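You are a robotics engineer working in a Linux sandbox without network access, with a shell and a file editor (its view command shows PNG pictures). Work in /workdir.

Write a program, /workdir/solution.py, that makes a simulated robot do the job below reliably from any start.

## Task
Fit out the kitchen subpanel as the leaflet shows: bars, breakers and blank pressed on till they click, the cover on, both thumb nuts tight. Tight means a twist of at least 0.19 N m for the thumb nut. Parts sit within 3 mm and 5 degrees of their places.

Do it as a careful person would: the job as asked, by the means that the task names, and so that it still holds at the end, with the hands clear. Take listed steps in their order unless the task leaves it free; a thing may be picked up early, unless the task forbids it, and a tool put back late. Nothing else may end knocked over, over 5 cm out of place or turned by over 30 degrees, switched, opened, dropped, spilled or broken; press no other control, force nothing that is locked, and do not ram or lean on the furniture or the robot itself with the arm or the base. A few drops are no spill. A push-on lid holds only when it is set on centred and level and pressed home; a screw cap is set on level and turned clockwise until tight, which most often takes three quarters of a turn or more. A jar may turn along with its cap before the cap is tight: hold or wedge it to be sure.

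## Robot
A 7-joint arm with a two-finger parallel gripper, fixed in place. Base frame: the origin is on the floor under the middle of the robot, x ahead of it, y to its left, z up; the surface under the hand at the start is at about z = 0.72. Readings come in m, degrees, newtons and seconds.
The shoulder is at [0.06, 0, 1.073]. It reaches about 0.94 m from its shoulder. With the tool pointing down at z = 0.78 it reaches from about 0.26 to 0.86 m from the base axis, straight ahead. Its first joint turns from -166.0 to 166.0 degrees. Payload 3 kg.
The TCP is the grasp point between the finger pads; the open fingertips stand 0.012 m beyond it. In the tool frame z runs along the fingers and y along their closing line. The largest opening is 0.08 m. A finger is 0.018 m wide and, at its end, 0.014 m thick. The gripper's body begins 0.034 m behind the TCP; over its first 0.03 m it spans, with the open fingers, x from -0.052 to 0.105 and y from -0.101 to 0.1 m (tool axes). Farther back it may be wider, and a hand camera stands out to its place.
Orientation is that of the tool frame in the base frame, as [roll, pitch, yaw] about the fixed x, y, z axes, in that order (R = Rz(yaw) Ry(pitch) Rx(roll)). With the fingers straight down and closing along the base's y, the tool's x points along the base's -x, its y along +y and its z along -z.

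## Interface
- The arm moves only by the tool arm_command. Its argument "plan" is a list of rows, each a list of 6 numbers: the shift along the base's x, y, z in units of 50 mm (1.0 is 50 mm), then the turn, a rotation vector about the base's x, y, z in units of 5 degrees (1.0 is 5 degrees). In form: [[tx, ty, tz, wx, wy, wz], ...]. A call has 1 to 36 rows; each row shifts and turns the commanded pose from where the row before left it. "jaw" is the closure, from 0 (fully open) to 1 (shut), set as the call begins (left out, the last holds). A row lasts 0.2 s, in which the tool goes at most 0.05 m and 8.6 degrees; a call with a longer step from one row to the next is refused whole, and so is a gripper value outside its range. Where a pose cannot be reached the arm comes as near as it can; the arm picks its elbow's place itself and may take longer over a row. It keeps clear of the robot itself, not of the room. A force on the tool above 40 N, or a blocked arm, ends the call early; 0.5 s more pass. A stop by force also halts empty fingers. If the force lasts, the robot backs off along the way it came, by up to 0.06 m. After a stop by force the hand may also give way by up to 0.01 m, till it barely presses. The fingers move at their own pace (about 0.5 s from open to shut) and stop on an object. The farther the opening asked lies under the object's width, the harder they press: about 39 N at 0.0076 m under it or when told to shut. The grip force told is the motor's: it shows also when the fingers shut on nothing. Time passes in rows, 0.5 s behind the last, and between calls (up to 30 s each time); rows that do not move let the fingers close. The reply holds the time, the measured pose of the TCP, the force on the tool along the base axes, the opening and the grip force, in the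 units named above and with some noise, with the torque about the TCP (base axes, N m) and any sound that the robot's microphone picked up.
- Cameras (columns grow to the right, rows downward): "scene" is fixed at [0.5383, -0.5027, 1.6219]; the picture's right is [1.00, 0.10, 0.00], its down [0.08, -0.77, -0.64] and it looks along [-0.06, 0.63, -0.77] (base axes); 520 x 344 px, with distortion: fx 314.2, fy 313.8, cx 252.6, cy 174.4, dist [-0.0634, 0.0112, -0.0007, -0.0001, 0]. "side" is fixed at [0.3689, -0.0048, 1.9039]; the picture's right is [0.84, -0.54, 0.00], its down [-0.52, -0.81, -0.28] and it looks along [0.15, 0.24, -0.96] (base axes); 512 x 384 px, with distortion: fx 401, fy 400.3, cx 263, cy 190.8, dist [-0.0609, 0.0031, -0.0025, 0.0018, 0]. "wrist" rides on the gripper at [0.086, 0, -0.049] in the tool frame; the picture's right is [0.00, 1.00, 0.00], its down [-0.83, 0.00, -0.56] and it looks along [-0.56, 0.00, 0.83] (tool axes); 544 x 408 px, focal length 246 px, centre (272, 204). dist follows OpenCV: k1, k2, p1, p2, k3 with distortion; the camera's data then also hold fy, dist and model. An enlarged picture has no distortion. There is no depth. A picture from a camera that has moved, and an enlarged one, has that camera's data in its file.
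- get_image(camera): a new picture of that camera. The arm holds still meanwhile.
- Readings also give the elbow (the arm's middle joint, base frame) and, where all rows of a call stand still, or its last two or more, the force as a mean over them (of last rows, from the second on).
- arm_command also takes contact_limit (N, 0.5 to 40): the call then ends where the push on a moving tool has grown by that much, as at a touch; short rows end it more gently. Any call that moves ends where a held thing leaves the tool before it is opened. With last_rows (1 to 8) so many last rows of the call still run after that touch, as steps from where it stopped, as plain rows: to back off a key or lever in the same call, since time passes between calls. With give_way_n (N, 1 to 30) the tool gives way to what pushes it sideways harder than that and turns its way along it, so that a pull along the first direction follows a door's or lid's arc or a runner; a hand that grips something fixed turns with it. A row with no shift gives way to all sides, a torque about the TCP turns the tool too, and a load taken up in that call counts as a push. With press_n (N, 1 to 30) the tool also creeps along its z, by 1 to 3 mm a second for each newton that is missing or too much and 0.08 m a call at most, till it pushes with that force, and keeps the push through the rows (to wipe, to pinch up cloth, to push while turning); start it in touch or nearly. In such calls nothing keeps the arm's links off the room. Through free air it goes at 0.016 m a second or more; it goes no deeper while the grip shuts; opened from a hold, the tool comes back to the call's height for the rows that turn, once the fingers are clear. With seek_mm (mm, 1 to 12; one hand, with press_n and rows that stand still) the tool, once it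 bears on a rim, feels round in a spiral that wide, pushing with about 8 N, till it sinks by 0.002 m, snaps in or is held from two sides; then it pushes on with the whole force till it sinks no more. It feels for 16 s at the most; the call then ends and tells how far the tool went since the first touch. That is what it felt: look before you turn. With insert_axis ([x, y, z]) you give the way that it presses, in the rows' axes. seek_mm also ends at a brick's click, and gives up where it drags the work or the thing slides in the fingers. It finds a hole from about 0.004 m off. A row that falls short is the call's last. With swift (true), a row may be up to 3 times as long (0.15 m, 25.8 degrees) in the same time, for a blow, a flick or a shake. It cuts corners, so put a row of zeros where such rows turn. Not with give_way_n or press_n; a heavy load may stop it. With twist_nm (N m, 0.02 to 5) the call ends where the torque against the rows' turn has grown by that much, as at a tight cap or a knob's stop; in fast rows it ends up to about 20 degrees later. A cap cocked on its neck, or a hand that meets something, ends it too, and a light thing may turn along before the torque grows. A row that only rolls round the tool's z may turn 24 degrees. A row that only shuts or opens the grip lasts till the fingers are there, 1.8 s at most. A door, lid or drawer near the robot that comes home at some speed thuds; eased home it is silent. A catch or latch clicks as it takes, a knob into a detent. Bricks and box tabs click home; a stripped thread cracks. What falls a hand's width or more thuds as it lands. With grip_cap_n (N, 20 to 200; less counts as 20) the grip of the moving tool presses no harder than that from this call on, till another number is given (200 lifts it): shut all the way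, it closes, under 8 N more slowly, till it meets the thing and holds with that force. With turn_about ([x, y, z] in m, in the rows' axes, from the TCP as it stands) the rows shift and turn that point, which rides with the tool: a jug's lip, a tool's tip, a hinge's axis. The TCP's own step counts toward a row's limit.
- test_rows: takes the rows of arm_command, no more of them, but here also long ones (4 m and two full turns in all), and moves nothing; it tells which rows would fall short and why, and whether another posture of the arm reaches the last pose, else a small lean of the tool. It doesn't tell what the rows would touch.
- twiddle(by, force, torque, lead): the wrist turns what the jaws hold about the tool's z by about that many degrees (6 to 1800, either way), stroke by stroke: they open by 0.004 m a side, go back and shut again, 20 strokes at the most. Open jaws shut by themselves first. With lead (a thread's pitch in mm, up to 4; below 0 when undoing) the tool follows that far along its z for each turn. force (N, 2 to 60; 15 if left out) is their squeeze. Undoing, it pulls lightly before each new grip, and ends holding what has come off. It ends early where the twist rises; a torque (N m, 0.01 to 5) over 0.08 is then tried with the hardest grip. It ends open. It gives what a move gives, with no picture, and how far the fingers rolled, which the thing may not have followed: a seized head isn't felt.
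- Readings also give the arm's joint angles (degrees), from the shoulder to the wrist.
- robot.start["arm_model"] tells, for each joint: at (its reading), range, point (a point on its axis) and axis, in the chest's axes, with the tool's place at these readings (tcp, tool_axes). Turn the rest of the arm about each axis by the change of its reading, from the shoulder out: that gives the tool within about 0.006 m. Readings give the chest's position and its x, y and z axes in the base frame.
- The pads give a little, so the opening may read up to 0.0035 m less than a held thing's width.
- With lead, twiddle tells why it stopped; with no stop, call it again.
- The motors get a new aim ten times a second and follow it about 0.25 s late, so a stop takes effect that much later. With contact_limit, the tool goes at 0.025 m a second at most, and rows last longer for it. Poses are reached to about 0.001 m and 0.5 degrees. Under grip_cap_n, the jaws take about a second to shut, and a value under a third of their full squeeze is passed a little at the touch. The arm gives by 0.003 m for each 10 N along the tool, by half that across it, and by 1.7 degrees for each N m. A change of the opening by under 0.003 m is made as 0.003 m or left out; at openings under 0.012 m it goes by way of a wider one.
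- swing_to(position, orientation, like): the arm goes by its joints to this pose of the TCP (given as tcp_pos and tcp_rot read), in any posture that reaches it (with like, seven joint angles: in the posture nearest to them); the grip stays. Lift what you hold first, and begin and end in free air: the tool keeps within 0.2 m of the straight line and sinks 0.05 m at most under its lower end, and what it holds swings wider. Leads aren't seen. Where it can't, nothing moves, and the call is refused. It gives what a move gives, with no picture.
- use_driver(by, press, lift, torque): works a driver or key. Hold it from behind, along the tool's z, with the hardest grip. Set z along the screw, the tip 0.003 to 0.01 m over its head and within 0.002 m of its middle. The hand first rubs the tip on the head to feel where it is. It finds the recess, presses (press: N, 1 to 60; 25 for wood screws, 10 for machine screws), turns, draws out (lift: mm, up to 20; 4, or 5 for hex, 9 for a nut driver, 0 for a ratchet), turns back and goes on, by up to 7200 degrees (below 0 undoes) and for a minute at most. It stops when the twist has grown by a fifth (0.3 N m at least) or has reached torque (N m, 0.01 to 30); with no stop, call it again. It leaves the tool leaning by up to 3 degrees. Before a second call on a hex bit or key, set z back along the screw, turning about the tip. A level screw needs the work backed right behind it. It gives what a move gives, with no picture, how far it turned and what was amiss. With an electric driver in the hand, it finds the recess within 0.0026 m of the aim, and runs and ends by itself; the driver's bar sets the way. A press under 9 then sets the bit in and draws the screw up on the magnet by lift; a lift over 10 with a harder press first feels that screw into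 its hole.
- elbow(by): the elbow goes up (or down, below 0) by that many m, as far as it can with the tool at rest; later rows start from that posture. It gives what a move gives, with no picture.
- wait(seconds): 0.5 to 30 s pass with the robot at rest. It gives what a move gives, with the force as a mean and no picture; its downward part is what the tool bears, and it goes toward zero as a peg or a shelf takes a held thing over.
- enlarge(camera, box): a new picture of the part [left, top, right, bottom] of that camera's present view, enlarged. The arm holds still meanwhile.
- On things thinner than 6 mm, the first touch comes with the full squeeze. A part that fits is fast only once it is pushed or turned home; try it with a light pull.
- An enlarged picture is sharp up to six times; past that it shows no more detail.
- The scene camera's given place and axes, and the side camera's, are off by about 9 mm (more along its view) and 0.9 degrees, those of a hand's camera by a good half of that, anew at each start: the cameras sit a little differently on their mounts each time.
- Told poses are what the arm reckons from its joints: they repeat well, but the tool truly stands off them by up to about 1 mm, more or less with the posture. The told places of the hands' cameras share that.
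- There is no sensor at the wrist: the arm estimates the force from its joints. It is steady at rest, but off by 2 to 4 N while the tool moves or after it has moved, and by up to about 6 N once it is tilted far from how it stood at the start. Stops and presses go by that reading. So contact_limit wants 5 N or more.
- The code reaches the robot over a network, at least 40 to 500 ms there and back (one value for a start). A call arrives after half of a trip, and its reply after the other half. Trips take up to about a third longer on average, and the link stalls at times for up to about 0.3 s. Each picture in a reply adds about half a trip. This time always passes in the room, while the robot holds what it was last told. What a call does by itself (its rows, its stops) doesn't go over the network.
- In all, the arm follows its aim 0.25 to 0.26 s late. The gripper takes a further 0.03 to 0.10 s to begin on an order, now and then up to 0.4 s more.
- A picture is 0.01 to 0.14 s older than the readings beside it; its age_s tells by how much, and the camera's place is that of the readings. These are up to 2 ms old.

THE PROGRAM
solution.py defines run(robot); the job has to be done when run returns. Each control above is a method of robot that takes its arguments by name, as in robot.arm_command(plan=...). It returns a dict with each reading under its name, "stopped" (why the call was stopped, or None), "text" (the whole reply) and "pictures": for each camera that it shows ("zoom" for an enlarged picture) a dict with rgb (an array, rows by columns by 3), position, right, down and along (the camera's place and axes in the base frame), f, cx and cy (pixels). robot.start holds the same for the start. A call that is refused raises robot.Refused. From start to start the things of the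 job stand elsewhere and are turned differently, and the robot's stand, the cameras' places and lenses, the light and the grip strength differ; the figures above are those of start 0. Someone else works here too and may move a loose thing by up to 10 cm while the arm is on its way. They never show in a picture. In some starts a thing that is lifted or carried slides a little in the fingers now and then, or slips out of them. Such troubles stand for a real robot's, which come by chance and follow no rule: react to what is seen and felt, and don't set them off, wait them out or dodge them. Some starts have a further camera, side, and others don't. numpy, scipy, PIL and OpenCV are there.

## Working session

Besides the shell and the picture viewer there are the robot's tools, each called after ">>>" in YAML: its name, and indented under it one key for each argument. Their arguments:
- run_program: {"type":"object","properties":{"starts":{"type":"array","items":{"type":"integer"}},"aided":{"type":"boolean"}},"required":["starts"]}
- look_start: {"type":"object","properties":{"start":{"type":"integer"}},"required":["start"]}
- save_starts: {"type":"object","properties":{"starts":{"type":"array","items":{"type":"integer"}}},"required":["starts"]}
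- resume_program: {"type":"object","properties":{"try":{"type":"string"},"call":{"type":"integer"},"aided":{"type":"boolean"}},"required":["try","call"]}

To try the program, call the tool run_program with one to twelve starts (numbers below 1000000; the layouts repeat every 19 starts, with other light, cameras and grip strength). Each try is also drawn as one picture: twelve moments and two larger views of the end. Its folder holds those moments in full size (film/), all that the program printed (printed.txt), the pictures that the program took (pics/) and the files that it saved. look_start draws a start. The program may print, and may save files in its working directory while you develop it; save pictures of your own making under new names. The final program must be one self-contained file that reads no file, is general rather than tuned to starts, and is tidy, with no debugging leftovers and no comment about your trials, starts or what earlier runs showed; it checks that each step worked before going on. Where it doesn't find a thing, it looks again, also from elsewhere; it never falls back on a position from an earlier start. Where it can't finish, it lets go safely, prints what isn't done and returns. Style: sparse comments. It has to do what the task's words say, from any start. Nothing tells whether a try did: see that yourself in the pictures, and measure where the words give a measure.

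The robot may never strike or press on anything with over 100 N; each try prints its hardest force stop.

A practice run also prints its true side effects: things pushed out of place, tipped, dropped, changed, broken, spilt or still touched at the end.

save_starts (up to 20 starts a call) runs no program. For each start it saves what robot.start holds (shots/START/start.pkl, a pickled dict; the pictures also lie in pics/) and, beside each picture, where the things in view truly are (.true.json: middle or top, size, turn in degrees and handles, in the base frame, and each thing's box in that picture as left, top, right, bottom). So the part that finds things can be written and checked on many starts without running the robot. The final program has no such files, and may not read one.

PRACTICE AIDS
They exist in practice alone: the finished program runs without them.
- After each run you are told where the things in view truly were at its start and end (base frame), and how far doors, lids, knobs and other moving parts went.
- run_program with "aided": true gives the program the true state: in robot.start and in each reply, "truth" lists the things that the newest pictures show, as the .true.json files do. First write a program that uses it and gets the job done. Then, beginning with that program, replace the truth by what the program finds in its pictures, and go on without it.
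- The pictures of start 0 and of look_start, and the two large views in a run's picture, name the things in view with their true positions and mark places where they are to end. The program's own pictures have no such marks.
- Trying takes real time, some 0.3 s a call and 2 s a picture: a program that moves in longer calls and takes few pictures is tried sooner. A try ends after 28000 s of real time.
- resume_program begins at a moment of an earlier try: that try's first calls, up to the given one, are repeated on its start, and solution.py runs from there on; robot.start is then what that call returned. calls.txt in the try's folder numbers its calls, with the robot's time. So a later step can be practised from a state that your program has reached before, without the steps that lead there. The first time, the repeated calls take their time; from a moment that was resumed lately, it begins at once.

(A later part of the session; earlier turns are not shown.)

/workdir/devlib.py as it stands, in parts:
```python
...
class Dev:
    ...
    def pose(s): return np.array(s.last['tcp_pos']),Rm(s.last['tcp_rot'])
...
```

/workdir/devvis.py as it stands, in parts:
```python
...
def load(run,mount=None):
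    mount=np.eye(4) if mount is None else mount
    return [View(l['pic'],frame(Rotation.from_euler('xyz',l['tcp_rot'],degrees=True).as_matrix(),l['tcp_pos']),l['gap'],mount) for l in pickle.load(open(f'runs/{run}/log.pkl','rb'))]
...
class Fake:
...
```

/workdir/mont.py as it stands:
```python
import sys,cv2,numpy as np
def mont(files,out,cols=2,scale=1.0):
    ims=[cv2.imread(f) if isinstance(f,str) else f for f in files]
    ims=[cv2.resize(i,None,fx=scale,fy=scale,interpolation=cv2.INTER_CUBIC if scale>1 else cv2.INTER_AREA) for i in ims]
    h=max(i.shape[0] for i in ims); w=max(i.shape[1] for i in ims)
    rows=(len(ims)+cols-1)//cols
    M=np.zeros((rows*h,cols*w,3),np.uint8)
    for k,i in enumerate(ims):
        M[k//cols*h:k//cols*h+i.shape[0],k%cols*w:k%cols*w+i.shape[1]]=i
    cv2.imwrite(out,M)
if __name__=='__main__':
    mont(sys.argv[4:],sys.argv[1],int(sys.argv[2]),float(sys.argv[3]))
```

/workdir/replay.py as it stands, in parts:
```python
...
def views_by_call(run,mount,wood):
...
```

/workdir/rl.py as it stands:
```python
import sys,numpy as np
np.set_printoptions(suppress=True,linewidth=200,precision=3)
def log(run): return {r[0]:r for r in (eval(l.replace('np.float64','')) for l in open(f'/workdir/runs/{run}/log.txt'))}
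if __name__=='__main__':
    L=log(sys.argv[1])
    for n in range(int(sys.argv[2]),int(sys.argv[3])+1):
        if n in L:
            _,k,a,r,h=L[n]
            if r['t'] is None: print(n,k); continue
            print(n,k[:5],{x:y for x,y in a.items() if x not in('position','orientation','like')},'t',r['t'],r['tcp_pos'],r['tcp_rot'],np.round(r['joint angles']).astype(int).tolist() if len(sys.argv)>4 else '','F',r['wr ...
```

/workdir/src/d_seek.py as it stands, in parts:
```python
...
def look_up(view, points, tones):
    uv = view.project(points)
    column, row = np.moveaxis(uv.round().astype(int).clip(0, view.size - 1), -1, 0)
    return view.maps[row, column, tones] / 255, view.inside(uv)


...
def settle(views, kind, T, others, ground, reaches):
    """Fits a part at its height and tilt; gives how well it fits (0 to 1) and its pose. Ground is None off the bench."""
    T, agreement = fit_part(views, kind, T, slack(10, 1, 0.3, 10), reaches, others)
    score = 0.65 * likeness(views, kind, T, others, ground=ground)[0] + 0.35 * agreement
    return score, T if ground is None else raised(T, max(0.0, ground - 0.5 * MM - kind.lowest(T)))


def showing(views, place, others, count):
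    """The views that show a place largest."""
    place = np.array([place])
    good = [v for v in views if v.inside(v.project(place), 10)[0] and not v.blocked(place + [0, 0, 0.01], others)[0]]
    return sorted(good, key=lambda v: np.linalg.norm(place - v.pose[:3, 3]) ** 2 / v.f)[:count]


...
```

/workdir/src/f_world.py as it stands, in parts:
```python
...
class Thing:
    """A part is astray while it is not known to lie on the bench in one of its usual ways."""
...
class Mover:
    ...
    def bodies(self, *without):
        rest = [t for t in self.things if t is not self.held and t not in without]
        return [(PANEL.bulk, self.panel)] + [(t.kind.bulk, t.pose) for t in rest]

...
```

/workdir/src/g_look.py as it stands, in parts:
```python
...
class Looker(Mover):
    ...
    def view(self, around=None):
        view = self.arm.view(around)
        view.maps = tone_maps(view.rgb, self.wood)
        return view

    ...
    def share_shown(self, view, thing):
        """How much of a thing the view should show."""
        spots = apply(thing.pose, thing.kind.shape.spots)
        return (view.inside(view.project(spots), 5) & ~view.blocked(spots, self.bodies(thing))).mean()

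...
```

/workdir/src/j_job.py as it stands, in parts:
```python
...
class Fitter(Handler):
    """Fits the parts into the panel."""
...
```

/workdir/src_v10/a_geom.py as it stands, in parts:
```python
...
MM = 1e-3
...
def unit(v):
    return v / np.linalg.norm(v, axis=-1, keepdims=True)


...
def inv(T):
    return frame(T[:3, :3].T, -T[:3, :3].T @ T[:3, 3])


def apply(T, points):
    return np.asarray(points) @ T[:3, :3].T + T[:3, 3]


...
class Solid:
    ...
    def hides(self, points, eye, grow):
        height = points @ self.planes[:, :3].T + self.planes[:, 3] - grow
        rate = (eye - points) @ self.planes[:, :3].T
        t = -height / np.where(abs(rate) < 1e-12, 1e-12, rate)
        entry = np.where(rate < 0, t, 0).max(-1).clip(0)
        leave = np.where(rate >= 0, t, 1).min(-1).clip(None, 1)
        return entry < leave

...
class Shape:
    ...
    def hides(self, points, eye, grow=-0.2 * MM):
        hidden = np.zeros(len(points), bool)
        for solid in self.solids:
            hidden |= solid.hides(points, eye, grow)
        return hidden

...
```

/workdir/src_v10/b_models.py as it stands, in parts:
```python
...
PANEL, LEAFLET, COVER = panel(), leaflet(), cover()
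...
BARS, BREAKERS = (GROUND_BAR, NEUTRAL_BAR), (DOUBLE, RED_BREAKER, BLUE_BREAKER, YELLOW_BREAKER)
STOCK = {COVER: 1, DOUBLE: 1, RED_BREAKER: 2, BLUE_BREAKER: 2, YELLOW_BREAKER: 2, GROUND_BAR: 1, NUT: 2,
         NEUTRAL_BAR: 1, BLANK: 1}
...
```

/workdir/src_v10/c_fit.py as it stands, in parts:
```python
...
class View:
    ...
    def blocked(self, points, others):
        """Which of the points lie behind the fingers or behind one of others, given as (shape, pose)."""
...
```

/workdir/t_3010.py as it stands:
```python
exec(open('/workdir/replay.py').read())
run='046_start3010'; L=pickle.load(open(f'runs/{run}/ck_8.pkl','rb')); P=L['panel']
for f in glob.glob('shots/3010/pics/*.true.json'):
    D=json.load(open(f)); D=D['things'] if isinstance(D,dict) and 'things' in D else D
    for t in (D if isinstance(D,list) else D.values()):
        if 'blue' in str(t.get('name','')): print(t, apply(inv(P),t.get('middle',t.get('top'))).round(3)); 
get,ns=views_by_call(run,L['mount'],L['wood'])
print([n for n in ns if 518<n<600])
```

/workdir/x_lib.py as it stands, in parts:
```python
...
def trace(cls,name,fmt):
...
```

```bash
cd /workdir; sed -i "s/print(t, apply.*/print(t)/" t_3010.py; python3 t_3010.py
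```

```text
{'name': 'blue breaker', 'centre': [0.081, 0.424, 0.732], 'size': [0.025, 0.076, 0.069], 'yaw': -131.0, 'tilt': 90, 'foot_top_z': [0.72, 0.745], 'box': [253, 0, 335, 61]}
{'name': 'blue breaker', 'centre': [0.256, 0.428, 0.732], 'size': [0.025, 0.076, 0.069], 'yaw': 51.0, 'tilt': 90, 'foot_top_z': [0.72, 0.745], 'box': [251, 125, 313, 182]}
{'name': 'blue breaker', 'centre': [0.081, 0.424, 0.732], 'size': [0.025, 0.076, 0.069], 'yaw': -131.0, 'tilt': 90, 'foot_top_z': [0.72, 0.745]}
{'name': 'blue breaker', 'centre': [0.256, 0.428, 0.732], 'size': [0.025, 0.076, 0.069], 'yaw': 51.0, 'tilt': 90, 'foot_top_z': [0.72, 0.745], 'box': [191, 212, 217, 238]}
{'name': 'blue breaker', 'centre': [0.081, 0.424, 0.732], 'size': [0.025, 0.076, 0.069], 'yaw': -131.0, 'tilt': 90, 'foot_top_z': [0.72, 0.745], 'box': [179, 97, 197, 115]}
{'name': 'blue breaker', 'centre': [0.256, 0.428, 0.732], 'size': [0.025, 0.076, 0.069], 'yaw': 51.0, 'tilt': 90, 'foot_top_z': [0.72, 0.745], 'box': [212, 111, 229, 128]}
[520, 522, 524, 526, 528, 530, 532, 534, 536, 539, 543, 545, 547, 549, 551, 553, 555, 557, 559, 561, 563, 565, 567, 569, 571, 573, 575, 577, 579, 581, 583, 585, 587, 589, 591, 593, 595, 597]
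```

```bash
cd /workdir; cat >> t_3010.py <<'E'
p=np.array([0.081,0.424,0.732]); print(apply(inv(P),p))
V=[get(n) for n in ns if 518<n<600]
S=showing(V,p,[],4)
mont([v.rgb[:,:,::-1].copy() for v in S],'v/a.png',4,0.7)
E
python3 t_3010.py | tail -1
```

```text
[-0.342 -0.213  0.011]
```

View /workdir/v/a.png

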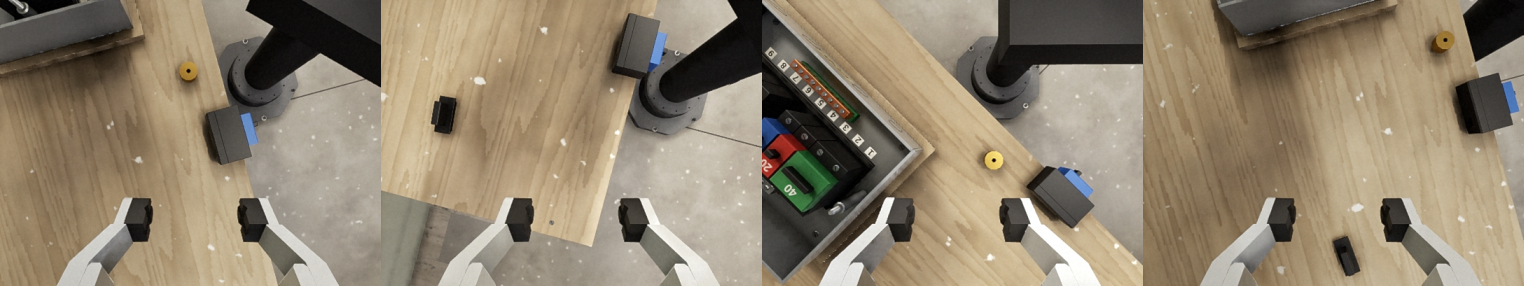

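```bash
cd /workdir; grep -h "^stock" runs/039_start46/trace.txt | cut -c1-400; for s in 3013 3015; do echo == $s; cut -c1-170 runs/046_start$s/trace.txt | sed -n '9,45p'; done; cat t_box.py
```

```text
stock ['lea [ 77. 399.] rest0', 'cov [402.  14.] rest0', 'dou [-223.   17.] rest2', 'red [-52. 173.] rest2', 'red [-122. -175.] rest2', 'blu [-221.  -86.] rest2', 'blu [-343. -212.] rest2', 'yel [-302.  121.] rest2', 'yel [-503.  -78.] rest2', 'gro [-352.  -24.] rest1', 'thu [-239. -170.] rest0', 'thu [119. 138.] rest0', 'neu [-433.  197.] rest1', 'bla [-510.   50.] rest0'] lacking []
== 3013
  inspect True gro [-533.   -8.] rest1 n91
  roll done n101
  inspect True gro [-527.    5.] rest0 n104
  take tilt 0 w 11.6 gap 11.2 grip 36.2 F -0.9 n111
  set_down tilt 0 ag 0.00 inhand [-0.  0. -0.  0.  0.  0.] n116
  inspect True gro [-525.  -30.] rest0 n122
  take tilt 0 w 11.6 gap 11.2 grip 36.1 F 0.1 n129
INJECT ground bar low [0. 0. 0.] n134
  !! the ground bar slipped out n137
  forget gro [ -0. -72.] rest0 n138
  examine True gro [  7. -94.] rest1 z 21 up [ 0.    0.99 -0.1 ] astray True cpu 17 n163
  way_back NONE n163
  way_back NONE n163
  shove [-0.0387  0.0391  0.    ] n171
  examine True gro [-44. -95.] rest1 z 21 up [-0.    1.   -0.09] astray True cpu 13 n193
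  inspect True gro [-44. -95.] rest1 n193
  way_back NONE n193
  way_back NONE n193
  shove [-0.021   0.0214  0.    ] n201
  examine True gro [-70. -95.] rest1 z 22 up [ 0.    1.   -0.06] astray True cpu 11 n224
  inspect True gro [-70. -95.] rest1 n224
  way_back NONE n224
  way_back NONE n224
  !! the ground bar cannot be got at n224
  examine True gro [-70. -94.] rest1 z 21 up [-0.    0.99 -0.14] astray True cpu 11 n246
  inspect True gro [-70. -94.] rest1 n246
  way_back NONE n246
  way_back rank 1 cost 90 w 21 n246
  forget neu [-375.  167.] rest0 n250
  take: TROUBLE the ground bar was not gripped n257
  !! the ground bar was not gripped n257
  examine True gro [-70. -95.] rest0 z 21 up [-0.   -0.99 -0.1 ] astray True cpu 12 n280
  inspect True gro [-70. -95.] rest0 n280
  way_back NONE n280
  way_back rank 2 cost 140 w 21 n280
  take: TROUBLE the ground bar was not gripped n291
  !! the ground bar was not gripped n291
== 3015
INJECT ground bar off [-46.  37.  20.] n80
  !! the ground bar slipped out n83
  forget gro [-47. -35.] rest0 n84
  examine True gro [-57.  79.] rest0 z 24 up [ 0.   -0.81 -0.59] astray True cpu 9 n106
  way_back NONE n106
  way_back NONE n106
  shove [-0.0266  0.0139  0.    ] n115
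  examine True gro [-81.  78.] rest0 z 21 up [-0.   -0.99 -0.14] astray True cpu 9 n133
  inspect True gro [-81.  78.] rest0 n133
  way_back NONE n133
  way_back NONE n133
  !! the ground bar cannot be got at n133
  examine True gro [-81.  78.] rest0 z 21 up [-0.   -0.99 -0.14] astray True cpu 7 n151
  inspect True gro [-81.  78.] rest0 n151
  way_back NONE n151
  way_back NONE n151
  !! the ground bar cannot be got at n151
  examine True gro [-81.  78.] rest0 z 21 up [-0.   -0.99 -0.15] astray True cpu 7 n169
  inspect True gro [-81.  78.] rest0 n169
  way_back NONE n169
  way_back NONE n169
  !! the ground bar cannot be got at n169
  examine True gro [-81.  78.] rest0 z 21 up [-0.   -0.99 -0.14] astray True cpu 7 n187
  inspect True gro [-81.  78.] rest0 n187
  way_back NONE n187
  way_back NONE n187
  !! the ground bar cannot be got at n187
  examine True gro [-81.  78.] rest0 z 21 up [-0.   -0.99 -0.15] astray True cpu 7 n205
  inspect True gro [-81.  78.] rest0 n205
  way_back NONE n205
  way_back NONE n205
  !! the ground bar cannot be got at n205
  examine True gro [-81.  78.] rest0 z 21 up [-0.   -0.99 -0.14] astray True cpu 7 n223
  inspect True gro [-81.  78.] rest0 n223
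  way_back NONE n223
  way_back NONE n223
  !! the ground bar cannot be got at n223
exec(open('/workdir/replay.py').read())
import sys
KINDS={k.name:k for k in list(STOCK)+[LEAFLET]}
def exworld(run,n):
    D=pickle.load(open(f'runs/{run}/ex_{n}.pkl','rb')); j=Fitter(Fake(int(run.split('start')[1]))); j.panel=D['panel']; j.arm.mount[:]=D['mount']
    for name,T,f in D['things']: j.things.append(Thing(KINDS[name],T)); j.things[-1].fitted=f
    t=Thing(KINDS[D['kind']],D['pose'],True); j.things.append(t); return j,t
if __name__=='__main__':
    for n in (117,139,249):
        j,t=exworld('035_start17',n); print(tw(inv(j.panel)@t.pose))
        G=j.any_grips_on(t); ob=j.obstacles(t); print(len(G),'grips')
        R=[(ob.hand_room(t.pose@g.pose,g.gap,.012)*1e3,ob.hand_room(t.pose@g.pose,g.width+.005,.012)*1e3,g.width*1e3,g.cost,((inv(j.panel)@t.pose@g.pose)[2,3])*1e3,np.degrees(np.arccos(-(t.pose@g.pose)[2,2]))) for g in G]
        print(np.array(sorted(R,reverse=True)[:6]).round(1))
        steep=[g for g in G if (t.pose@g.pose)[2,2]<-.85]; S=[rolled(g,a) for g in steep for a in (-7,7,-13,13,-20,20)]
        R=[(ob.hand_room(t.pose@g.pose,g.gap,.012)*1e3,ob.hand_room(t.pose@g.pose,g.width+.005,.012)*1e3,g.width*1e3,g.cost,((inv(j.panel)@t.pose@g.pose)[2,3])*1e3,np.degrees(np.arccos(-(t.pose@g.pose)[2,2]))) for g in S]
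        print(len(steep)); print(np.array(sorted(R,reverse=True)[:6]).round(1))
```

```bash
cd /workdir; cat src/h_grips.py; sed -n '1,112p' src/b_models.py
```

```text
# ---------------------------------------------------------------- ways to hold the parts

ROLL_GAP = 23 * MM


class Grip:
    """The tool's pose in a part's frame, the part's width between the pads, and how little the grip is liked."""

    def __init__(self, pose, width, cost, final=False, play=13):
        self.pose, self.width, self.cost, self.final = pose, width * MM, cost, final
        self.gap = min(OPEN, self.width + play * MM)
        self.lay = self.rank = self.path = self.push = None


def suiting(grips, rest, slant=0.2, headroom=4 * MM):
    """The grips with which the hand keeps off the bench when the part lies like this."""
    rows = np.reshape([rest[2] @ grip.pose for grip in grips], (-1, 4))
    closing = abs(rows[:, 1])
    palm = (rows[:, :3] @ PALM.corners.T).min(1, initial=1) + rows[:, 3]
    tips = (np.c_[rows[:, 0], -closing, rows[:, 2]] @ FINGER.corners.T).min(1, initial=1) + rows[:, 3]
    tips -= closing * np.array([grip.gap for grip in grips]) / 2
    return list(itertools.compress(grips, (closing < slant) & (rows[:, 2] < -0.15) & (tips > 1.4 * MM) & (palm > headroom)))


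def pinch(point, closing, back, width, cost=0.0, final=False):
    """The hand at point (mm) with its wrist toward back, both ways round."""
    return [Grip(frame(np.c_[np.cross(back, y), y, -back], np.array(point) * MM), width, cost, final)
            for y in (closing, -closing)]


def leaning(up, toward, degrees):
    return up * np.cos(np.radians(degrees)) + toward * np.sin(np.radians(degrees))


def fingertip(degrees):
    """How far (mm) a leaning finger reaches below the TCP."""
    return 12 * np.cos(np.radians(degrees)) + 9.5 * abs(np.sin(np.radians(degrees)))


def breaker_grips(kind):
    half, grips = kind.shape.hi[0] / MM, []
    grips += pinch((0, 0, 59.2), EY, EZ, 44, final=True)
    for s in (1, -1):
        for a in (22, 36, 46, 54, 62, 70, 77, 90):
            for x, cost in ((half - 7, 0), (half + 1, 12))[:1 + (a > 60)]:
                grips += pinch((s * x, 0, 47 + fingertip(a)), EY, leaning(EZ, s * EX, a), 44, cost + abs(a - 60) / 6)
        for a, (y, top), (depth, cost) in itertools.product((0, -18, 18, -35, 35), ((14, 60), (33, 45.4), (-33, 45.4)),
                                                            ((19, 5), (11, 14))):
            if top < 60:
                y = np.sign(y) * (23.5 + (fingertip(90 - abs(a)) if a * y > 0 else 9.5 + abs(a) / 5))
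            point = s * (half - depth + fingertip(a)), y, top / 2
            grips += pinch(point, EZ, leaning(s * EX, EY, a), top, cost + abs(a) / 4)
        for a, z in itertools.product((0, -16, 16), (22, 11)):
            point = s * (half - 17 + fingertip(a)), 0, z
            grips += pinch(point, EY, leaning(s * EX, EZ, a), 75.6, 40 + abs(a) / 4 - z / 4)
    for a in (0, -20, 20, -38, 38):
        grips += pinch((0, 0, 55), EX, leaning(EZ, EY, a), 2 * half, 5 + abs(a) / 4)
    return grips


def bar_grips():
    grips = []
    for x, a in itertools.product((0, -22, 22, -42, 42), (0, -20, 20, -36, 36)):
        cost = abs(x) / 4 + abs(a) / 4
        grips += pinch((x, 0, 12 + fingertip(a)), EY, leaning(EZ, EX, a), 11.6, cost, x == a == 0)
        for grip in pinch((x, fingertip(a) - 5, 10.5), EZ, leaning(EY, EX, a), 21.5, cost):
            grip.pose = shift(z=10.5 * MM) @ spin(EX, -9.6) @ shift(z=-10.5 * MM) @ grip.pose
            grips.append(grip)
    return grips


def nut_grips():
    grips = []
    for yaw, (a, low) in itertools.product(range(0, 180, 15), ((0, 7), (0, 10), (-22, 4), (22, 4), (-38, 2), (38, 2))):
        side, closing = apply(spin(EZ, yaw), [EX, EY])
        back = leaning(EZ, side, a)
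        point = side * 3 * back.dot(side) + EZ * (low + fingertip(a))
        grips += pinch(point, closing, back, 26, low + abs(a) / 4 + (yaw % 45 > 0), a == 0)
    return grips


def blank_grips():
    grips = []
    for a, (low, cost) in itertools.product((0, -20, 20, -36, 36), ((9, 0), (15, 8))):
        grips += pinch((a / 7, 0, low + fingertip(a)), EY, leaning(EZ, EX, a), 33.4, cost + abs(a) / 4, a == 0)
        grips += pinch((0, 0, low + fingertip(a)), EX, leaning(EZ, EY, a), 9.8, cost + abs(a) / 4)
    return grips


def cover_grips():
    return [grip for x, y, a in itertools.product((0, -16, 16), (-50, 50), (0, -15, 15, -30, 30))
            for grip in pinch((x, y, 27), EY, leaning(EZ, EX, a), 10, abs(x) / 2 + abs(a) / 4, True)]


def roll_path(along, flip):
    """Tool poses, in the frame of a lying bar, by which one pad's edge rolls it onto its base."""
    rest, edge, gap = GROUND_BAR.rests[1], 4.5, ROLL_GAP
    hinge = shift(along, apply(rest, [0, -7.75 * MM, 9 * MM])[1] + 9 * MM)
    a = np.radians(np.arange(0, 51, 5))
    arc = [(-2.6 - edge, 16.0), (-1.3 - edge, 15.8)]
    arc += list(zip(15.5 * np.sin(a) - edge * np.cos(a), 15.5 * np.cos(a) + edge * np.sin(a)))
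    arc += [(11.5, 13.5), (14, 14.5), (17, 16)]
    hand = spin(EX, 8) @ shift(0, -gap / 2, 12 * MM) @ spin(EZ, flip) @ DOWN
    return [inv(rest) @ hinge @ shift(0, y * MM, (z - 2.3) * MM) @ hand for y, z in arc]


@functools.cache
def rolls():
    """The ways to roll a lying bar, each told as a grip."""
    grips = []
    for offset, flip in itertools.product((0, -18, 18, -32, 32), (0, 180)):
        path = roll_path(offset * MM, flip)
        grips.append(Grip(path[7], ROLL_GAP / MM, abs(offset) / 2))
        grips[-1].path = path
    return grips


@functools.cache
def usual_grips(kind):
    makers = {NUT: nut_grips, BLANK: blank_grips, COVER: cover_grips, GROUND_BAR: bar_grips, NEUTRAL_BAR: bar_grips}
    return makers[kind]() if kind in makers else breaker_grips(kind)


@functools.cache
def grips_at(kind, rest):
    """The grips that can be taken on a part in one of its rests."""
    return sorted(suiting(usual_grips(kind), kind.rests[rest]), key=lambda grip: grip.cost)


@functools.cache
def awkward_grips_at(kind, rest):
    """Askew and shallow grips that do for getting a part out of a tight place."""
    shape, grips = kind.bulk, []
    pad = np.array([(x, 0, z) for x in np.linspace(-7.5, 7.5, 6) for z in np.linspace(-6.5, 10.5, 7)]) * MM
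    for grip in grips_at(kind, rest):
        if (kind.rests[rest] @ grip.pose)[2, 2] > -0.9 or (kind is NUT and grip.cost > 7) or grip.gap == OPEN:
            continue
        for x, up, pitch, roll in itertools.product((0, -6, 6), (0, 3, 6), (0, -5, 5, -9, 9, -14, 14), (0, -9, 9)):
            pose = grip.pose @ shift(x * MM, 0, -up * MM) @ spin(EY, pitch) @ spin(EX, roll)
            overlap = min((shape.depth(apply(pose, pad + [0, 0, s * grip.width * np.sin(np.radians(roll)) / 2])) < 0).sum()
                          for s in (1, -1))
            other = Grip(pose, grip.width / MM, 40 - overlap + abs(roll) + abs(pitch) / 3 + abs(x))
            if overlap >= 9 and suiting([other], kind.rests[rest]) and all(
                    body.distance(apply(inv(T), shape.cloud), MM) >= MM for body, T in fingers(pose, grip.width + 7 * MM)):
                grips.append(other)
    return sorted(grips, key=lambda grip: grip.cost)


def lays(kind, middle):
    """Ways to set a part down, as (rank, risk, pose): in a rest, or swayed so little that it drops into it."""
    lifts = (0, 8, 16, 24, 32) if kind in BARS + (BLANK,) else (0,)
    for (i, rest), axis in itertools.product(enumerate(kind.rests + kind.odd_rests), (EX, -EX, EY, -EY)):
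        rank = min(i, len(kind.rests)) + (rest[2, 2] < -0.9)
        poses = [kind.grounded(spin(axis, sway) @ rest) for sway in range(0, 60, 5)]
        rises = np.diff([apply(T, middle)[2] for T in poses]) > 0
        for (k, T), lift in itertools.product(enumerate(poses[:9]), lifts):
            if k == 0 or rises[:k + 2].all():
                yield rank, 2.5 * k + lift, raised(T, lift * MM)


def pinches_round(points, closing, steps):
    """The grips, closing along an axis, whose pads meet enough of a part's surface points (mm)."""
    for angle in range(0, 360, 10):
        back = apply(spin(closing, angle), EX if closing is EZ else EZ)
        across = np.cross(back, closing)
        x, y, z = ((points - points.mean(0)) @ np.c_[across, closing, back]).T
        for u, w in itertools.product(np.arange(-5, 6) * steps[0], np.arange(-1, 11) * steps[1]):
            swept, held = y[(abs(x - u) < 11) & (z > w - 13.5)], y[(abs(x - u) < 9.5) & (abs(z - w + 2) < 10)]
            if len(held) and z.max() < w + 30 and np.ptp(swept) < min(np.ptp(held) + 3, 77):
                touch = min((held < held.min() + 0.7).sum(), (held > held.max() - 0.7).sum())
                if touch >= 10:
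                    point = points.mean(0) + u * across + w * back + (held.min() + held.max()) / 2 * closing
                    cost = np.hypot(u, w) / 3 + 200 / touch + 25 * (np.ptp(held) > 70)
                    yield from pinch(point, closing, back, np.ptp(held), cost)


def rolled(grip, degrees):
    """A grip with the hand rolled aside; the part comes straight as the fingers close."""
    pose = grip.pose @ shift(z=-abs(degrees) / 6 * MM) @ spin(EX, degrees)
    other = Grip(pose, grip.width / MM, grip.cost + abs(degrees), play=8)
    other.rank, other.lay = grip.rank, grip.lay
    return other


def shoves(thing, panel):
    """Strokes of the shut fingers that push a part along the level, each told as a grip."""
    kind, cloud = thing.kind, apply(thing.pose, thing.kind.shape.cloud)
    length = thing.pose[:3, np.argmax(kind.shape.hi - kind.shape.lo)]
    yaws = [heading(v) + quarter for v in (length, panel[:, 0]) for quarter in range(0, 360, 90)]
    heights = cloud[:, 2].min() + 3 * MM, min(cloud[:, 2].min() + 20 * MM, cloud[:, 2].max() - 6 * MM)
    for way, yaw, tilt, z, aside in itertools.product(yaws[:4], yaws, (0, -18, 18), heights, (0, -0.3, 0.3)):
        ahead, across = apply(spin(EZ, way), [EX, EY])
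        middle = thing.centre + aside * np.ptp(cloud @ across) * across
        T = shift(*middle[:2], z + (fingertip(tilt) * MM)) @ spin(EZ, yaw) @ spin(EY, tilt) @ DOWN
        behind = (cloud - middle)[abs((cloud - middle) @ across) < 0.02] @ ahead
        tip = (apply(T, box(10, 16, (-8, 12)).corners) - middle) @ ahead
        T = shift(*ahead * (behind.min() - tip.max() - 2 * MM)) @ T
        for distance in (0.03, 0.055):
            shove = Grip(inv(thing.pose) @ T, 0, 30 * abs(aside) + abs(tilt) / 6 + abs(wrap(way - yaw, 180)) / 10, play=0)
            shove.push = ahead * distance
            yield shove


def slips_over(thing, grip):
    """Whether the open fingers get past a part's overhangs as they come down."""
    cloud = apply(thing.pose, thing.kind.shape.cloud)
    return all(finger.distance(apply(inv(T), cloud), MM) >= MM for height in range(0, 32, 4)
               for finger, T in fingers(backed(thing.pose @ grip.pose, height * MM), grip.gap))


@functools.cache
def any_grips(kind):
    """Grips from all sides, for a part that lies anyhow. Each knows the best way in which it can set the part down."""
    points = np.array([p for solid in kind.shape.solids for p, _ in solid.surface(2 * MM)]) / MM
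    steps = (6, 5) if kind in BREAKERS else (8, 2) if kind in BARS else (2.5, 2)
    closings = (EX, EZ) if kind is NUT else (EX, EY, EZ)
    left = cover_grips() if kind is COVER else [grip for axis in closings for grip in pinches_round(points, axis, steps)]
    grips, turns = [], range(0, 180, 30) if kind is NUT else [0]
    for rank, risk, lay in sorted(lays(kind, points.mean(0) * MM), key=lambda lay: lay[:2]):
        fitting = set(suiting(left, lay, 0.7 if kind in BARS and rank and kind.lowest(lay) > MM else 0.05, 8.5 * MM))
        for grip, turn in itertools.product([grip for grip in left if grip in fitting], turns):
            cost = grip.cost + 60 * rank + risk + np.degrees(np.arccos(-(lay @ grip.pose)[2, 2].clip(-1, 1))) / 8
            grips.append(Grip(spin(EZ, turn) @ grip.pose, grip.width / MM, cost, play=10))
            grips[-1].rank, grips[-1].lay = rank, lay @ spin(EZ, -turn)
        left = [grip for grip in left if grip not in fitting]
    return sorted(grips, key=lambda grip: grip.cost)


# ---------------------------------------------------------------- the things, in mm

PITCH, FLOOR, BED, RIM, LEDGE, SHEET, STUD, PINS = 25.8, 13.5, 18.5, 66.0, 68.0, 2.0, 138.0, 72.0
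BENCH = np.array([[-0.65, -0.22], [0.65, 0.51]])
UPRIGHT = np.eye(4)
STUDS = [Solid(np.vstack([circle(x, 0, z, r) for z, r in ((64, 2.9), (77.2, 2.9), (79.8, 2.1))])) for x in (-STUD, STUD)]
SLOTS = np.arange(-4, 5) * PITCH
STAB_ROW = Shape([box(104, (13.5, 26.5), (BED, 28))])
PRONGS = Shape([box((x - 0.6, x + 0.6), (13.5, 26.5), (BED, 30), None, False) for x in SLOTS]
               + [prism(x, y, (FLOOR, 20.3), 3, sides=8) for x in (-40, 40) for y in (-PINS, PINS)])


class Kind:
    """A sort of part: its shape, the tone to seek it by, the ways it mostly lies and those it may fall into."""

    def __init__(self, name, shape, tone, rests, odd=(), period=360, blur=6.0, bulk=None):
        self.name, self.shape, self.tone, self.period, self.blur = name, shape, tone, period, blur * MM
        self.bulk = Shape(bulk, step=5) if bulk else shape
        self.rests, self.odd_rests = ([self.grounded(R) for R in group] for group in (rests, odd))

    def lowest(self, T):
        return apply(T, self.shape.corners)[:, 2].min()

    def grounded(self, T, ground=0.0):
        return raised(T, ground - self.lowest(T))


def breaker(name, tone, half):
    nose = taper([(half, 22, 44), (half, 22, 58.5), (half - 1.4, 20.6, 60)], tone)
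    toggle = box(half - 7.9, (-7.6, -1.4), (59, 68.4), DARK)
    screws = [circle(x, -30.3, 46.3, 3.2) for x in ([0] if half < 20 else [-PITCH / 2, PITCH / 2])]
    shape = Shape([box(half - 0.1, 37.8, (0.1, 45.4), DARK), nose, toggle], screws, step=1.5, patch=7)
    return Kind(name, shape, tone, [UPRIGHT, spin(EY, 90), spin(EY, -90)], [spin(EX, 90), spin(EX, -90)])


def bar(name, base, metal, tone):
    marks = [circle(x, 0, 0, 3.6)[::-1] for x in (-40, 40)]
    for x in np.arange(-4, 5) * 11:
        hole = circle(x, 14, 5.8, 1.9, 8)[:, [0, 2, 1]]
        marks += [hole[::-1], hole * [1, -1, 1], circle(x, 0, 22, 3.2, 8)]
    shape = Shape([box(54.8, 7.75, (0, 9), base), box(51.7, 5.8, (8, 20.7), metal)], marks, step=1.5, patch=7)
    return Kind(name, shape, tone, [UPRIGHT, spin(EX, 99.6)], [spin(EX, -99.6)], blur=4)


def cover():
    sheet = [box(155, y, (0, SHEET), GREY, False) for y in ((-110, -23.8), (23.8, 110))]
    sheet += [box(x, 23.8, (0, SHEET), GREY, False) for x in ((-155, -117.3), (117.3, 155))]
    labels = [box(60, (y - 10, y + 10), (1, SHEET + 0.2), YELLOW) for y in (-88, 88)]
    handles = [box(40.8, (y - 4.5, y + 4.5), (23, 35), DARK) for y in (-50, 50)]
    posts = [prism(x, y, (1, 24), 4, outlined=False, sides=6) for x in (-34, 34) for y in (-50, 50)]
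    marks = [rectangle(154.8, 109.7, SHEET), rectangle(117.4, 23.6, SHEET)]
    marks += [circle(x, 0, SHEET, 4) for x in (-STUD, STUD)]
    return Kind('cover', Shape(sheet + labels + handles + posts, marks, step=3, patch=16), YELLOW, [UPRIGHT], period=180)


def thumb_nut():
    solids = [prism(0, 0, (4.2, 16), 13.2, BRASS), prism(0, 0, (0, 4.5), 8.1, BRASS)]
    shape = Shape(solids, [circle(0, 0, 16, 3.1), circle(0, 0, 0, 4.4)[::-1]], step=1.2, patch=5)
    return Kind('thumb nut', shape, BRASS, [UPRIGHT], [spin(EX, 90), spin(EX, 180)], period=30)


def blank():
    solids = [box(11.6, 22.7, (0, 4), DARK), box(12, 27.6, (3.3, 6.1), DARK), box(4.6, 16.6, (5.5, 22.6), DARK)]
    odd = [spin(EY, 114), spin(EY, -114), spin(EY, 180)]
    return Kind('blank', Shape(solids, step=1.2, patch=6), DARK, [UPRIGHT], odd, period=180)


def panel():
    walls = [box(155, y, (FLOOR, RIM), DULL, False) for y in ((-110, -106), (106, 110))]
    walls += [box(x, 110, (FLOOR, RIM), DULL, False) for x in ((-155, -151), (151, 155))]
    floor = [box(167, 122, (0, 9), None, False), box(155, 110, (9, FLOOR), DULL, False)]
    bed = [box(121.2, 43.7, (FLOOR, BED), DARK, False), box(116.3, (13.6, 26.4), (BED - 1, BED + 0.8), COPPER, False)]
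    rails = [box(121.2, y, (FLOOR, 22.5), None, False) for y in ((-43.7, -39.5), (39.5, 43.7))]
    labels = [box((x - 7.1, x + 7.1), (-58.1, -43.9), (FLOOR - 1, FLOOR + 0.25), WHITE, False) for x in SLOTS]
    posts = [prism(x, 0, (FLOOR, RIM - 1), 7) for x in (-STUD, STUD)]
    marks = [rectangle(154.9, 109.9, RIM), rectangle(151, 106, RIM), rectangle(116.3, (13.6, 26.4), BED + 0.8)]
    marks += [rectangle((x - 7.1, x + 7.1), (-58.1, -43.9), FLOOR + 0.25) for x in SLOTS]
    solids = walls + floor + bed + rails + labels + posts + STUDS + PRONGS.solids
    bulk = walls + floor + bed + rails + [box((x - 7, x + 7), 7, (0, 80)) for x in (-STUD, STUD)]
    return Kind('panel', Shape(solids, marks, step=3, patch=22), COPPER, [UPRIGHT], blur=45, bulk=bulk)


def leaflet():
    face = [(x, y, z) for x in (-210, 210) for y, z in ((0, 0), (143, 265), (147, 263), (5, 0))]
    prop = [(x, y, z) for x in (-205, 205) for y, z in ((6, 0), (100, 172), (185, 0))]
    shape = Shape([Solid(face, WHITE), Solid(prop, None, False)], step=8, patch=40)
    return Kind('leaflet', shape, WHITE, [UPRIGHT], blur=60)


PANEL, LEAFLET, COVER = panel(), leaflet(), cover()
GROUND_BAR, NEUTRAL_BAR = bar('ground bar', GREEN, COPPER, GREEN), bar('neutral bar', GREY, DULL, GREY)
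DOUBLE = breaker('double breaker', GREEN, 25.3)
RED_BREAKER, BLUE_BREAKER, YELLOW_BREAKER = (
    breaker(name + ' breaker', tone, 12.4) for name, tone in (('red', RED), ('blue', BLUE), ('yellow', YELLOW)))
NUT, BLANK = thumb_nut(), blank()
BARS, BREAKERS = (GROUND_BAR, NEUTRAL_BAR), (DOUBLE, RED_BREAKER, BLUE_BREAKER, YELLOW_BREAKER)
STOCK = {COVER: 1, DOUBLE: 1, RED_BREAKER: 2, BLUE_BREAKER: 2, YELLOW_BREAKER: 2, GROUND_BAR: 1, NUT: 2,
         NEUTRAL_BAR: 1, BLANK: 1}

COVERED = Shape([box(155, y, (-60, SHEET)) for y in ((-110, -24), (24, 110))]
                + [box(x, 110, (-60, SHEET)) for x in ((-155, -14), (14, 155))], step=50)
STAND = Shape([box((-50, 195), 185, (690, 760)), prism(60, 0, (750, 1150), 105, sides=8)], step=50)
FINGER = Shape([box(9.5, (0, 14.5), (-8, 12)), taper([(10, (4, 16), -8), (11, (8, 27), -24), (11, (0, 27), -40)])])
PALM = Shape([taper([(23, 102, -34), (33, 104, -50), (33, 104, -100)]), box((-54, -25), 17, (-80, -36)),
              Solid([(x, y, z) for x, z in ((97, -41), (113, -65), (92, -81), (25, -85), (25, -55)) for y in (-15, 15)]),
              prism(0, 0, (-170, -100), 48, sides=8), box(35, (0, 96), (-150, -100))], step=50)


def fingers(tool, gap):
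    return [(FINGER, tool @ spin(EZ, a) @ shift(y=gap / 2)) for a in (0, 180)]
```

```bash
cd /workdir; python3 - <<'E'
import glob,re,collections
C=collections.Counter(); runs=0; withs=0
for d in sorted(glob.glob('runs/0[34]*_start*')):
    r=int(d[5:8])
    if r not in (32,33,34,36,37,38,39,40,41,45,46): continue
    try: L=open(d+'/trace.txt').read().split('\n')
    except: continue
    runs+=1; cur=None; ev=[]
    for i,l in enumerate(L):
        if l and not l.startswith((' ','check','stock','INJ','GIVE')): cur=l
        if l.startswith('  !!') and ('slipped' in l or 'left the tool' in l) and not any('INJECT' in x for x in L[max(0,i-3):i]):
            f=[x for x in L[i:i+3] if 'forget' in x]
            ex=[x for x in L[i:i+6] if 'examine True' in x or 'inspect True' in x]
            C[cur.split()[-1]]+=1; ev.append(cur)
            if 'bar' in cur: print(d[5:],cur,f[:1],ex[:1])
    withs+=bool(ev)
print(runs,withs,C)
E
```

```text
032_start17 neutral bar ['  forget neu [ 0. 72.] rest0 n137'] []
032_start22 neutral bar ['  forget neu [-3. 72.] rest0 n129'] []
032_start29 ground bar ['  forget gro [-400.  -54.] rest0 n86'] ['  inspect True gro [-397.  -73.] rest1 n95']
032_start29 ground bar ['  forget gro [-400.  -59.] rest0 n118'] ['  inspect True gro [-418.    5.] rest1 n127']
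033_start5 ground bar ['  forget gro [319. -87.] rest0 n450'] []Traceback (most recent call last):
  File "<stdin>", line 14, in <module>
AttributeError: 'NoneType' object has no attribute 'split'
```

```bash
cd /workdir; cat > t_slips.py <<'E'
import glob,re,collections,sys
C=collections.Counter(); runs=0; withs=0
for d in sorted(glob.glob('runs/0*_start*')):
    r=int(d[5:8])
    if r not in eval(sys.argv[1]): continue
    try: L=open(d+'/trace.txt').read().split('\n')
    except: continue
    runs+=1; cur='?'; ev=[]
    for i,l in enumerate(L):
        if l and not l.startswith((' ','check','stock','INJ','GIVE')): cur=l
        if l.startswith('  !!') and ('slipped' in l or 'left the tool' in l) and not any('INJECT' in x for x in L[max(0,i-3):i]):
            f=[x for x in L[i:i+3] if 'forget' in x]
            ex=[x[:48] for x in L[i:i+8] if 'examine True' in x or 'inspect True' in x]
            C[cur.split()[-1]]+=1; ev.append(cur)
            if 'breaker' not in cur: print(d[5:],cur,f[:1],ex[:1])
    withs+=bool(ev)
print(runs,withs,C)
E
python3 t_slips.py "(39,40,41,45,46)"
```

```text
039_start38 thumb nut ['  forget thu [-340. -163.] rest0 n555'] ['  examine True thu [-321. -164.] rest0 z 13 up [']
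039_start38 thumb nut ['  forget thu [-398.   -2.] rest0 n597'] ['  examine True thu [-397.   -4.] rest0 z 8 up [0']
039_start38 thumb nut ['  forget thu [ 275. -130.] rest0 n641'] ['  examine True thu [ 275. -129.] rest0 z 8 up [0']
039_start45 thumb nut ['  forget thu [323. -78.] rest0 n695'] ['  examine True thu [317. -82.] rest0 z 8 up [0. ']
039_start48 ground bar ['  forget gro [-401.  -79.] rest0 n85'] ['  examine True gro [-397.  -50.] rest1 z 7 up [ ']
039_start48 ground bar ['  forget gro [ -0. -13.] rest0 n120'] ['  examine True gro [ -6. -49.] rest1 z 34 up [0.']
039_start48 ground bar ['  forget gro [322.  36.] rest1 n161'] ['  examine True gro [355.   2.] rest1 z 7 up [ 0.']
039_start49 thumb nut ['  forget thu [-330. -111.] rest0 n677'] ['  examine True thu [-329. -113.] rest0 z 8 up [0']
040_start1007 ground bar ['  forget gro [-396. -115.] rest0 n82'] ['  examine True gro [-335. -118.] rest1 z 7 up [ ']
040_start52 cover ['  forget cov [375.  -8.] rest0 n530'] ['  examine True cov [374. -11.] rest0 z 17 up [0.']
040_start54 ground bar ['  forget gro [-402.   95.] rest0 n93'] ['  examine True gro [-404.   95.] rest0 z 10 up [']
040_start54 ground bar ['  forget gro [-403.   96.] rest0 n130'] ['  examine True gro [-406.  137.] rest1 z 7 up [ ']
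040_start55 thumb nut ['  forget thu [-376.  -15.] rest0 n576'] ['  examine True thu [-406.  -26.] rest0 z 8 up [0']
040_start55 thumb nut ['  forget thu [-407.  -27.] rest0 n708'] ['  examine True thu [-407.  -26.] rest0 z 8 up [0']
041_start10 cover ['  forget thu [-450.  -81.] rest0 n513'] ['  examine True thu [-408. -109.] rest0 z 8 up [-']
041_start10 cover ['  forget thu [269. -30.] rest0 n539'] ['  examine True thu [266. -31.] rest0 z 9 up [-0.']
041_start10 thumb nut ['  forget thu [167. 139.] rest0 n817'] ['  examine True thu [168. 147.] rest0 z 8 up [0. ']
041_start55 cover ['  forget cov [377. -26.] rest0 n649'] ['  examine True cov [379. -25.] rest0 z 17 up [0.']
041_start7 ground bar ['  forget gro [-477.  -51.] rest0 n79'] ['  examine True gro [-462.  -32.] rest1 z 11 up [']
041_start7 blank ['  forget bla [-346.  258.] rest0 n961'] ['  examine True bla [-347.  259.] rest0 z 11 up [']
041_start7 blank ['  forget bla [-191.  177.] rest0 n981'] ['  examine True bla [-197.  187.] rest0 z 11 up [']
041_start8 ground bar ['  forget gro [-353.  -25.] rest1 n123'] ['  examine True blu [-343. -214.] rest2 z 12 up [']
045_start2006 thumb nut ['  forget thu [-331. -111.] rest0 n697'] ['  examine True thu [-328. -110.] rest0 z 8 up [0']
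045_start2008 cover ['  forget thu [  -7. -134.] rest0 n509'] ['  examine True thu [  -3. -146.] rest0 z 8 up [0']
045_start3002 cover ['  forget cov [362.  -4.] rest0 n509'] ['  examine True cov [363.  -1.] rest0 z 17 up [0.']
045_start3002 thumb nut ['  forget thu [ 122. -142.] rest0 n666'] ['  examine True thu [ 121. -142.] rest0 z 8 up [0']
045_start3002 thumb nut ['  forget thu [ 274. -135.] rest0 n693'] ['  examine True thu [ 270. -167.] rest0 z 8 up [ ']
045_start3004 neutral bar ['  forget neu [-185.  115.] rest1 n108'] []
045_start3004 cover ['  forget cov [388.  79.] rest0 n724'] ['  examine True cov [392.  80.] rest0 z 17 up [0.']
045_start3004 thumb nut ['  forget thu [-163.   -5.] rest0 n781'] ['  examine True thu [-191.  -52.] rest0 z 13 up [']
045_start3006 cover ['  forget cov [313.  41.] rest0 n674'] ['  examine True cov [323.  43.] rest0 z 17 up [0.']
045_start3006 thumb nut ['  forget thu [-264.  -78.] rest0 n716'] ['  examine True thu [-257.  -74.] rest0 z 8 up [0']
046_start3012 ground bar ['  forget gro [  1. -70.] rest1 n569'] ['  examine True gro [ -9. -67.] rest1 z 25 up [0.']
046_start3012 cover ['  forget thu [ -46. -165.] rest0 n1130'] ['  examine True thu [ -78. -203.] rest0 z 8 up [ ']
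046_start3012 cover ['  forget thu [-399.  -56.] rest0 n1179'] ['  examine True thu [-422.  -42.] rest0 z 8 up [0']
046_start3012 thumb nut ['  forget thu [-422.  -40.] rest0 n1244'] ['  examine True thu [-424.  -41.] rest0 z 8 up [0']
046_start3012 thumb nut ['  forget thu [-196.  -16.] rest0 n1263'] ['  examine True thu [-196.  -17.] rest0 z 8 up [0']
046_start3012 thumb nut ['  forget thu [-352.  -53.] rest0 n1412'] ['  examine True thu [-301.  -42.] rest0 z 9 up [-']
046_start3014 ground bar ['  forget gro [-357.   51.] rest0 n79'] ['  examine True gro [-358.   41.] rest0 z 10 up [']
046_start3014 cover ['  forget thu [-500.  -80.] rest0 n1024'] ['  examine True thu [-516. -123.] rest0 z 8 up [-']
046_start3014 thumb nut ['  forget thu [-267.  -10.] rest0 n1123'] ['  examine True thu [-271.  -11.] rest0 z 8 up [0']
046_start3017 ground bar ['  forget gro [-371. -128.] rest0 n78'] ['  examine True gro [-379. -101.] rest1 z 7 up [ ']
046_start3019 neutral bar ['  forget neu [-269. -128.] rest0 n125'] ['  examine True neu [-286. -157.] rest1 z 7 up [ ']
52 27 Counter({'breaker': 57, 'nut': 17, 'bar': 13, 'cover': 11, 'blank': 2})
```

```bash
cd /workdir; cat > t_3011.py <<'E'
exec(open('/workdir/replay.py').read())
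KINDS={k.name:k for k in list(STOCK)+[LEAFLET]}
def tone_share(view, kind, T, others):
    shape, eye = kind.shape, apply(inv(T), view.pose[:3, 3])
    spots = shape.spots[(shape.tones == kind.tone) & ((unit(eye - shape.spots) * shape.normals).sum(1) > 0.3)]
    world = apply(T, spots[~shape.hides(spots, eye, -0.05 * MM)])
    value, inside = look_up(view, world[~view.blocked(world, others)], kind.tone)
    return inside.sum(), value[inside].mean() if inside.any() else -1
def world(run,D):
    j=Fitter(Fake(int(run.split('start')[1]))); j.panel=D['panel']; j.arm.mount[:]=D['mount']; j.wood=D['wood']
    for name,T,f in D['things']: j.things.append(Thing(KINDS[name],T)); j.things[-1].fitted=f
    return j
if __name__=='__main__':
  run='046_start3011'; D=pickle.load(open(f'runs/{run}/ex_491.pkl','rb')); j=world(run,D)
  get,ns=views_by_call(run,D['mount'],D['wood'])
  for n in [n for n in ns if 481<n<512]:
    v=get(n)
    for t in j.things:
        if t.kind in BREAKERS and not t.fitted and j.share_shown(v,t)>.3:
            sc,T=settle([v],t.kind,t.pose,j.bodies(t),j.ground,(3,1.5,1))
            print(n,t.kind.name,(apply(inv(j.panel),t.centre)*1e3).round(),'shown %.2f score %.2f'%(j.share_shown(v,t),sc),np.round(tone_share(v,t.kind,T,j.bodies(t)),2))
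E
grep -n "class Fake" -A8 devvis.py devlib.py | head -20; python3 t_3011.py
```

```text
devvis.py:29:class Fake:
devvis.py-30-    class Refused(Exception): pass
devvis.py-31-    def __init__(s,n):
devvis.py-32-        s.start=pickle.load(open(f'/workdir/shots/{n%19}/start.pkl','rb')); s.L=Linkage(s.start); s.q=np.array(s.start['joint angles']); s.T=s.L.forward(s.q)[0][0]; s.gap=0.08; s.n=0
devvis.py-33-    def reply(s):
devvis.py-34-        s.n+=1
devvis.py-35-        return {'stopped':None,'text':'','t':0,'tcp_pos':s.T[:3,3].tolist(),'tcp_rot':Rotation.from_matrix(s.T[:3,:3]).as_euler('xyz',degrees=True).tolist(),'joint angles':s.q.tolist(),'finger_gap':s.gap,'wrist_force':[0,0,0],'wrist_torque':[0,0,0],'grip_force':0}
devvis.py-36-    def swing_to(s,position,orientation,like):
devvis.py-37-        s.T=frame(Rotation.from_euler('xyz',orientation,degrees=True).as_matrix(),position); s.q=np.array(like); return s.reply()
483 red breaker [-363.   81.   12.] shown 0.82 score 0.35 [28.  0.]
483 blue breaker [-345. -103.   12.] shown 1.00 score 0.67 [12.    0.45]
487 red breaker [-363.   81.   12.] shown 1.00 score 0.35 [12.  0.]
487 blue breaker [-345. -103.   12.] shown 1.00 score 0.54 [17.    0.25]
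489 red breaker [-363.   81.   12.] shown 1.00 score 0.30 [20.  0.]
491 red breaker [-363.   81.   12.] shown 1.00 score 0.36 [27.  0.]
491 blue breaker [-345. -103.   12.] shown 0.78 score 0.65 [10.    0.82]
493 red breaker [-363.   81.   12.] shown 1.00 score 0.32 [17.  0.]
493 blue breaker [-345. -103.   12.] shown 1.00 score 0.87 [21.    0.83]
495 red breaker [-363.   81.   12.] shown 1.00 score 0.33 [12.  0.]
495 blue breaker [-345. -103.   12.] shown 1.00 score 0.82 [20.    0.72]
497 red breaker [-363.   81.   12.] shown 0.38 score 0.29 [6. 0.]
497 blue breaker [-345. -103.   12.] shown 1.00 score 0.82 [16.    0.71]
499 red breaker [-363.   81.   12.] shown 1.00 score 0.33 [20.  0.]
499 blue breaker [-345. -103.   12.] shown 0.96 score 0.79 [11.    0.78]
501 blue breaker [-345. -103.   12.] shown 1.00 score 0.76 [12.    0.61]
```

```bash
cd /workdir; cp -r src src_v11; cat t_box2.py; python3 - <<'E'
import cv2,numpy as np
ims=[cv2.imread(f'runs/046_start{s}/ex_{n}.png') for s,n in ((3015,133),(3013,224))]
ims=[np.vstack([im[:,:1600],cv2.copyMakeBorder(im[:,1600:3200],0,0,0,1600-im[:,1600:3200].shape[1],0)])[:300] for im in ims]
cv2.imwrite('v/a.png',np.vstack(ims))
E
cut -c1-150 runs/046_start3012/trace.txt | sed -n '5,75p' | grep -v "inspect\|!!"
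```

```text
exec(open('/workdir/t_box.py').read().split("if __name__")[0])
for a in sys.argv[1:]:
    run,n=a.split(':'); j,t=exworld(run,n); seats=j.ways_in(*[s for s in STEPS if s[0] is t.kind][0]); print(a,t.kind.name,(apply(inv(j.panel),t.centre)*1e3).round(),(inv(j.panel)@t.pose)[:3,:3].round(2).tolist())
    for way in (j.next_move,j.awkward_move,j.way_to_clear,j.way_to_push):
        t0=time.process_time(); m=way(t,seats)
        print('  ',way.__name__,m and (m[1].rank,round(m[1].cost),'w',round(m[1].width*1e3),'tcp',((inv(j.panel)@t.pose@m[1].pose)[:3,3]*1e3).round(),'z',(inv(j.panel)@t.pose@m[1].pose)[:3,2].round(2),m[1].push),round(time.process_time()-t0,1))
        if m: break
  take tilt 36 w 11.6 gap 11.2 grip 37.7 F -1.5 n72
  set_down tilt 36 ag 0.00 inhand [-0.  0. -0.  0.  0. -0.] n79
  take tilt 0 w 11.6 gap 11.2 grip 38.0 F -1.7 n89
INJECT ground bar off [ 18. -38.  20.] n91
  forget gro [ 17. -51.] rest0 n95
  examine True gro [ 12. -79.] rest1 z 26 up [ 0.   -0.63 -0.78] astray True cpu 12 n120
  way_back NONE n120
  way_back NONE n120
  shove [-0.0151  0.0259  0.    ] n128
  examine True gro [ -1. -77.] rest1 z 26 up [-0.    0.59 -0.81] astray True cpu 7 n150
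  way_back NONE n150
  way_back NONE n150
  shove [-0.014   0.0265  0.    ] n158
  examine True gro [-24. -71.] rest1 z 25 up [-0.01  0.6  -0.8 ] astray True cpu 7 n180
  way_back NONE n180
  way_back NONE n180
  shove [ 0.0133 -0.0269  0.    ] n187
  examine True gro [ 10. -75.] rest1 z 24 up [ 0.    0.88 -0.47] astray True cpu 6 n209
  way_back NONE n209
  way_back rank 1 cost 87 w 21 n209
  take: TROUBLE the hand met something n216
  examine True gro [  0. -72.] rest1 z 25 up [-0.    0.88 -0.47] astray True cpu 6 n238
  way_back NONE n238
  way_back rank 1 cost 85 w 21 n238
  take: TROUBLE the hand met something n245
  examine True gro [  0. -72.] rest1 z 24 up [-0.    0.88 -0.47] astray True cpu 6 n267
  way_back NONE n267
  way_back rank 1 cost 85 w 21 n267
  take: TROUBLE the hand met something n274
  examine True gro [  0. -72.] rest1 z 24 up [-0.    0.88 -0.47] astray True cpu 6 n296
  way_back NONE n296
  way_back rank 1 cost 85 w 21 n296
  take: TROUBLE the hand met something n303
  examine True gro [ 11. -75.] rest1 z 25 up [ 0.    0.88 -0.47] astray True cpu 5 n325
  way_back NONE n325
  way_back rank 1 cost 87 w 21 n325
  take: TROUBLE the hand met something n332
  examine True gro [ 11. -75.] rest1 z 24 up [ 0.    0.88 -0.47] astray True cpu 5 n354
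  way_back NONE n354
  way_back rank 1 cost 87 w 21 n354
  take: TROUBLE the hand met something n361
  examine True gro [  0. -72.] rest1 z 25 up [-0.    0.88 -0.47] astray True cpu 6 n383
  way_back NONE n383
  way_back rank 1 cost 85 w 21 n383
  take: TROUBLE the hand met something n390
  examine True gro [  0. -72.] rest1 z 24 up [-0.    0.88 -0.47] astray True cpu 6 n412
  way_back NONE n412
  way_back rank 1 cost 85 w 21 n412
  take: TROUBLE the hand met something n419
  examine True gro [  0. -72.] rest1 z 24 up [-0.    0.88 -0.47] astray True cpu 6 n441
```

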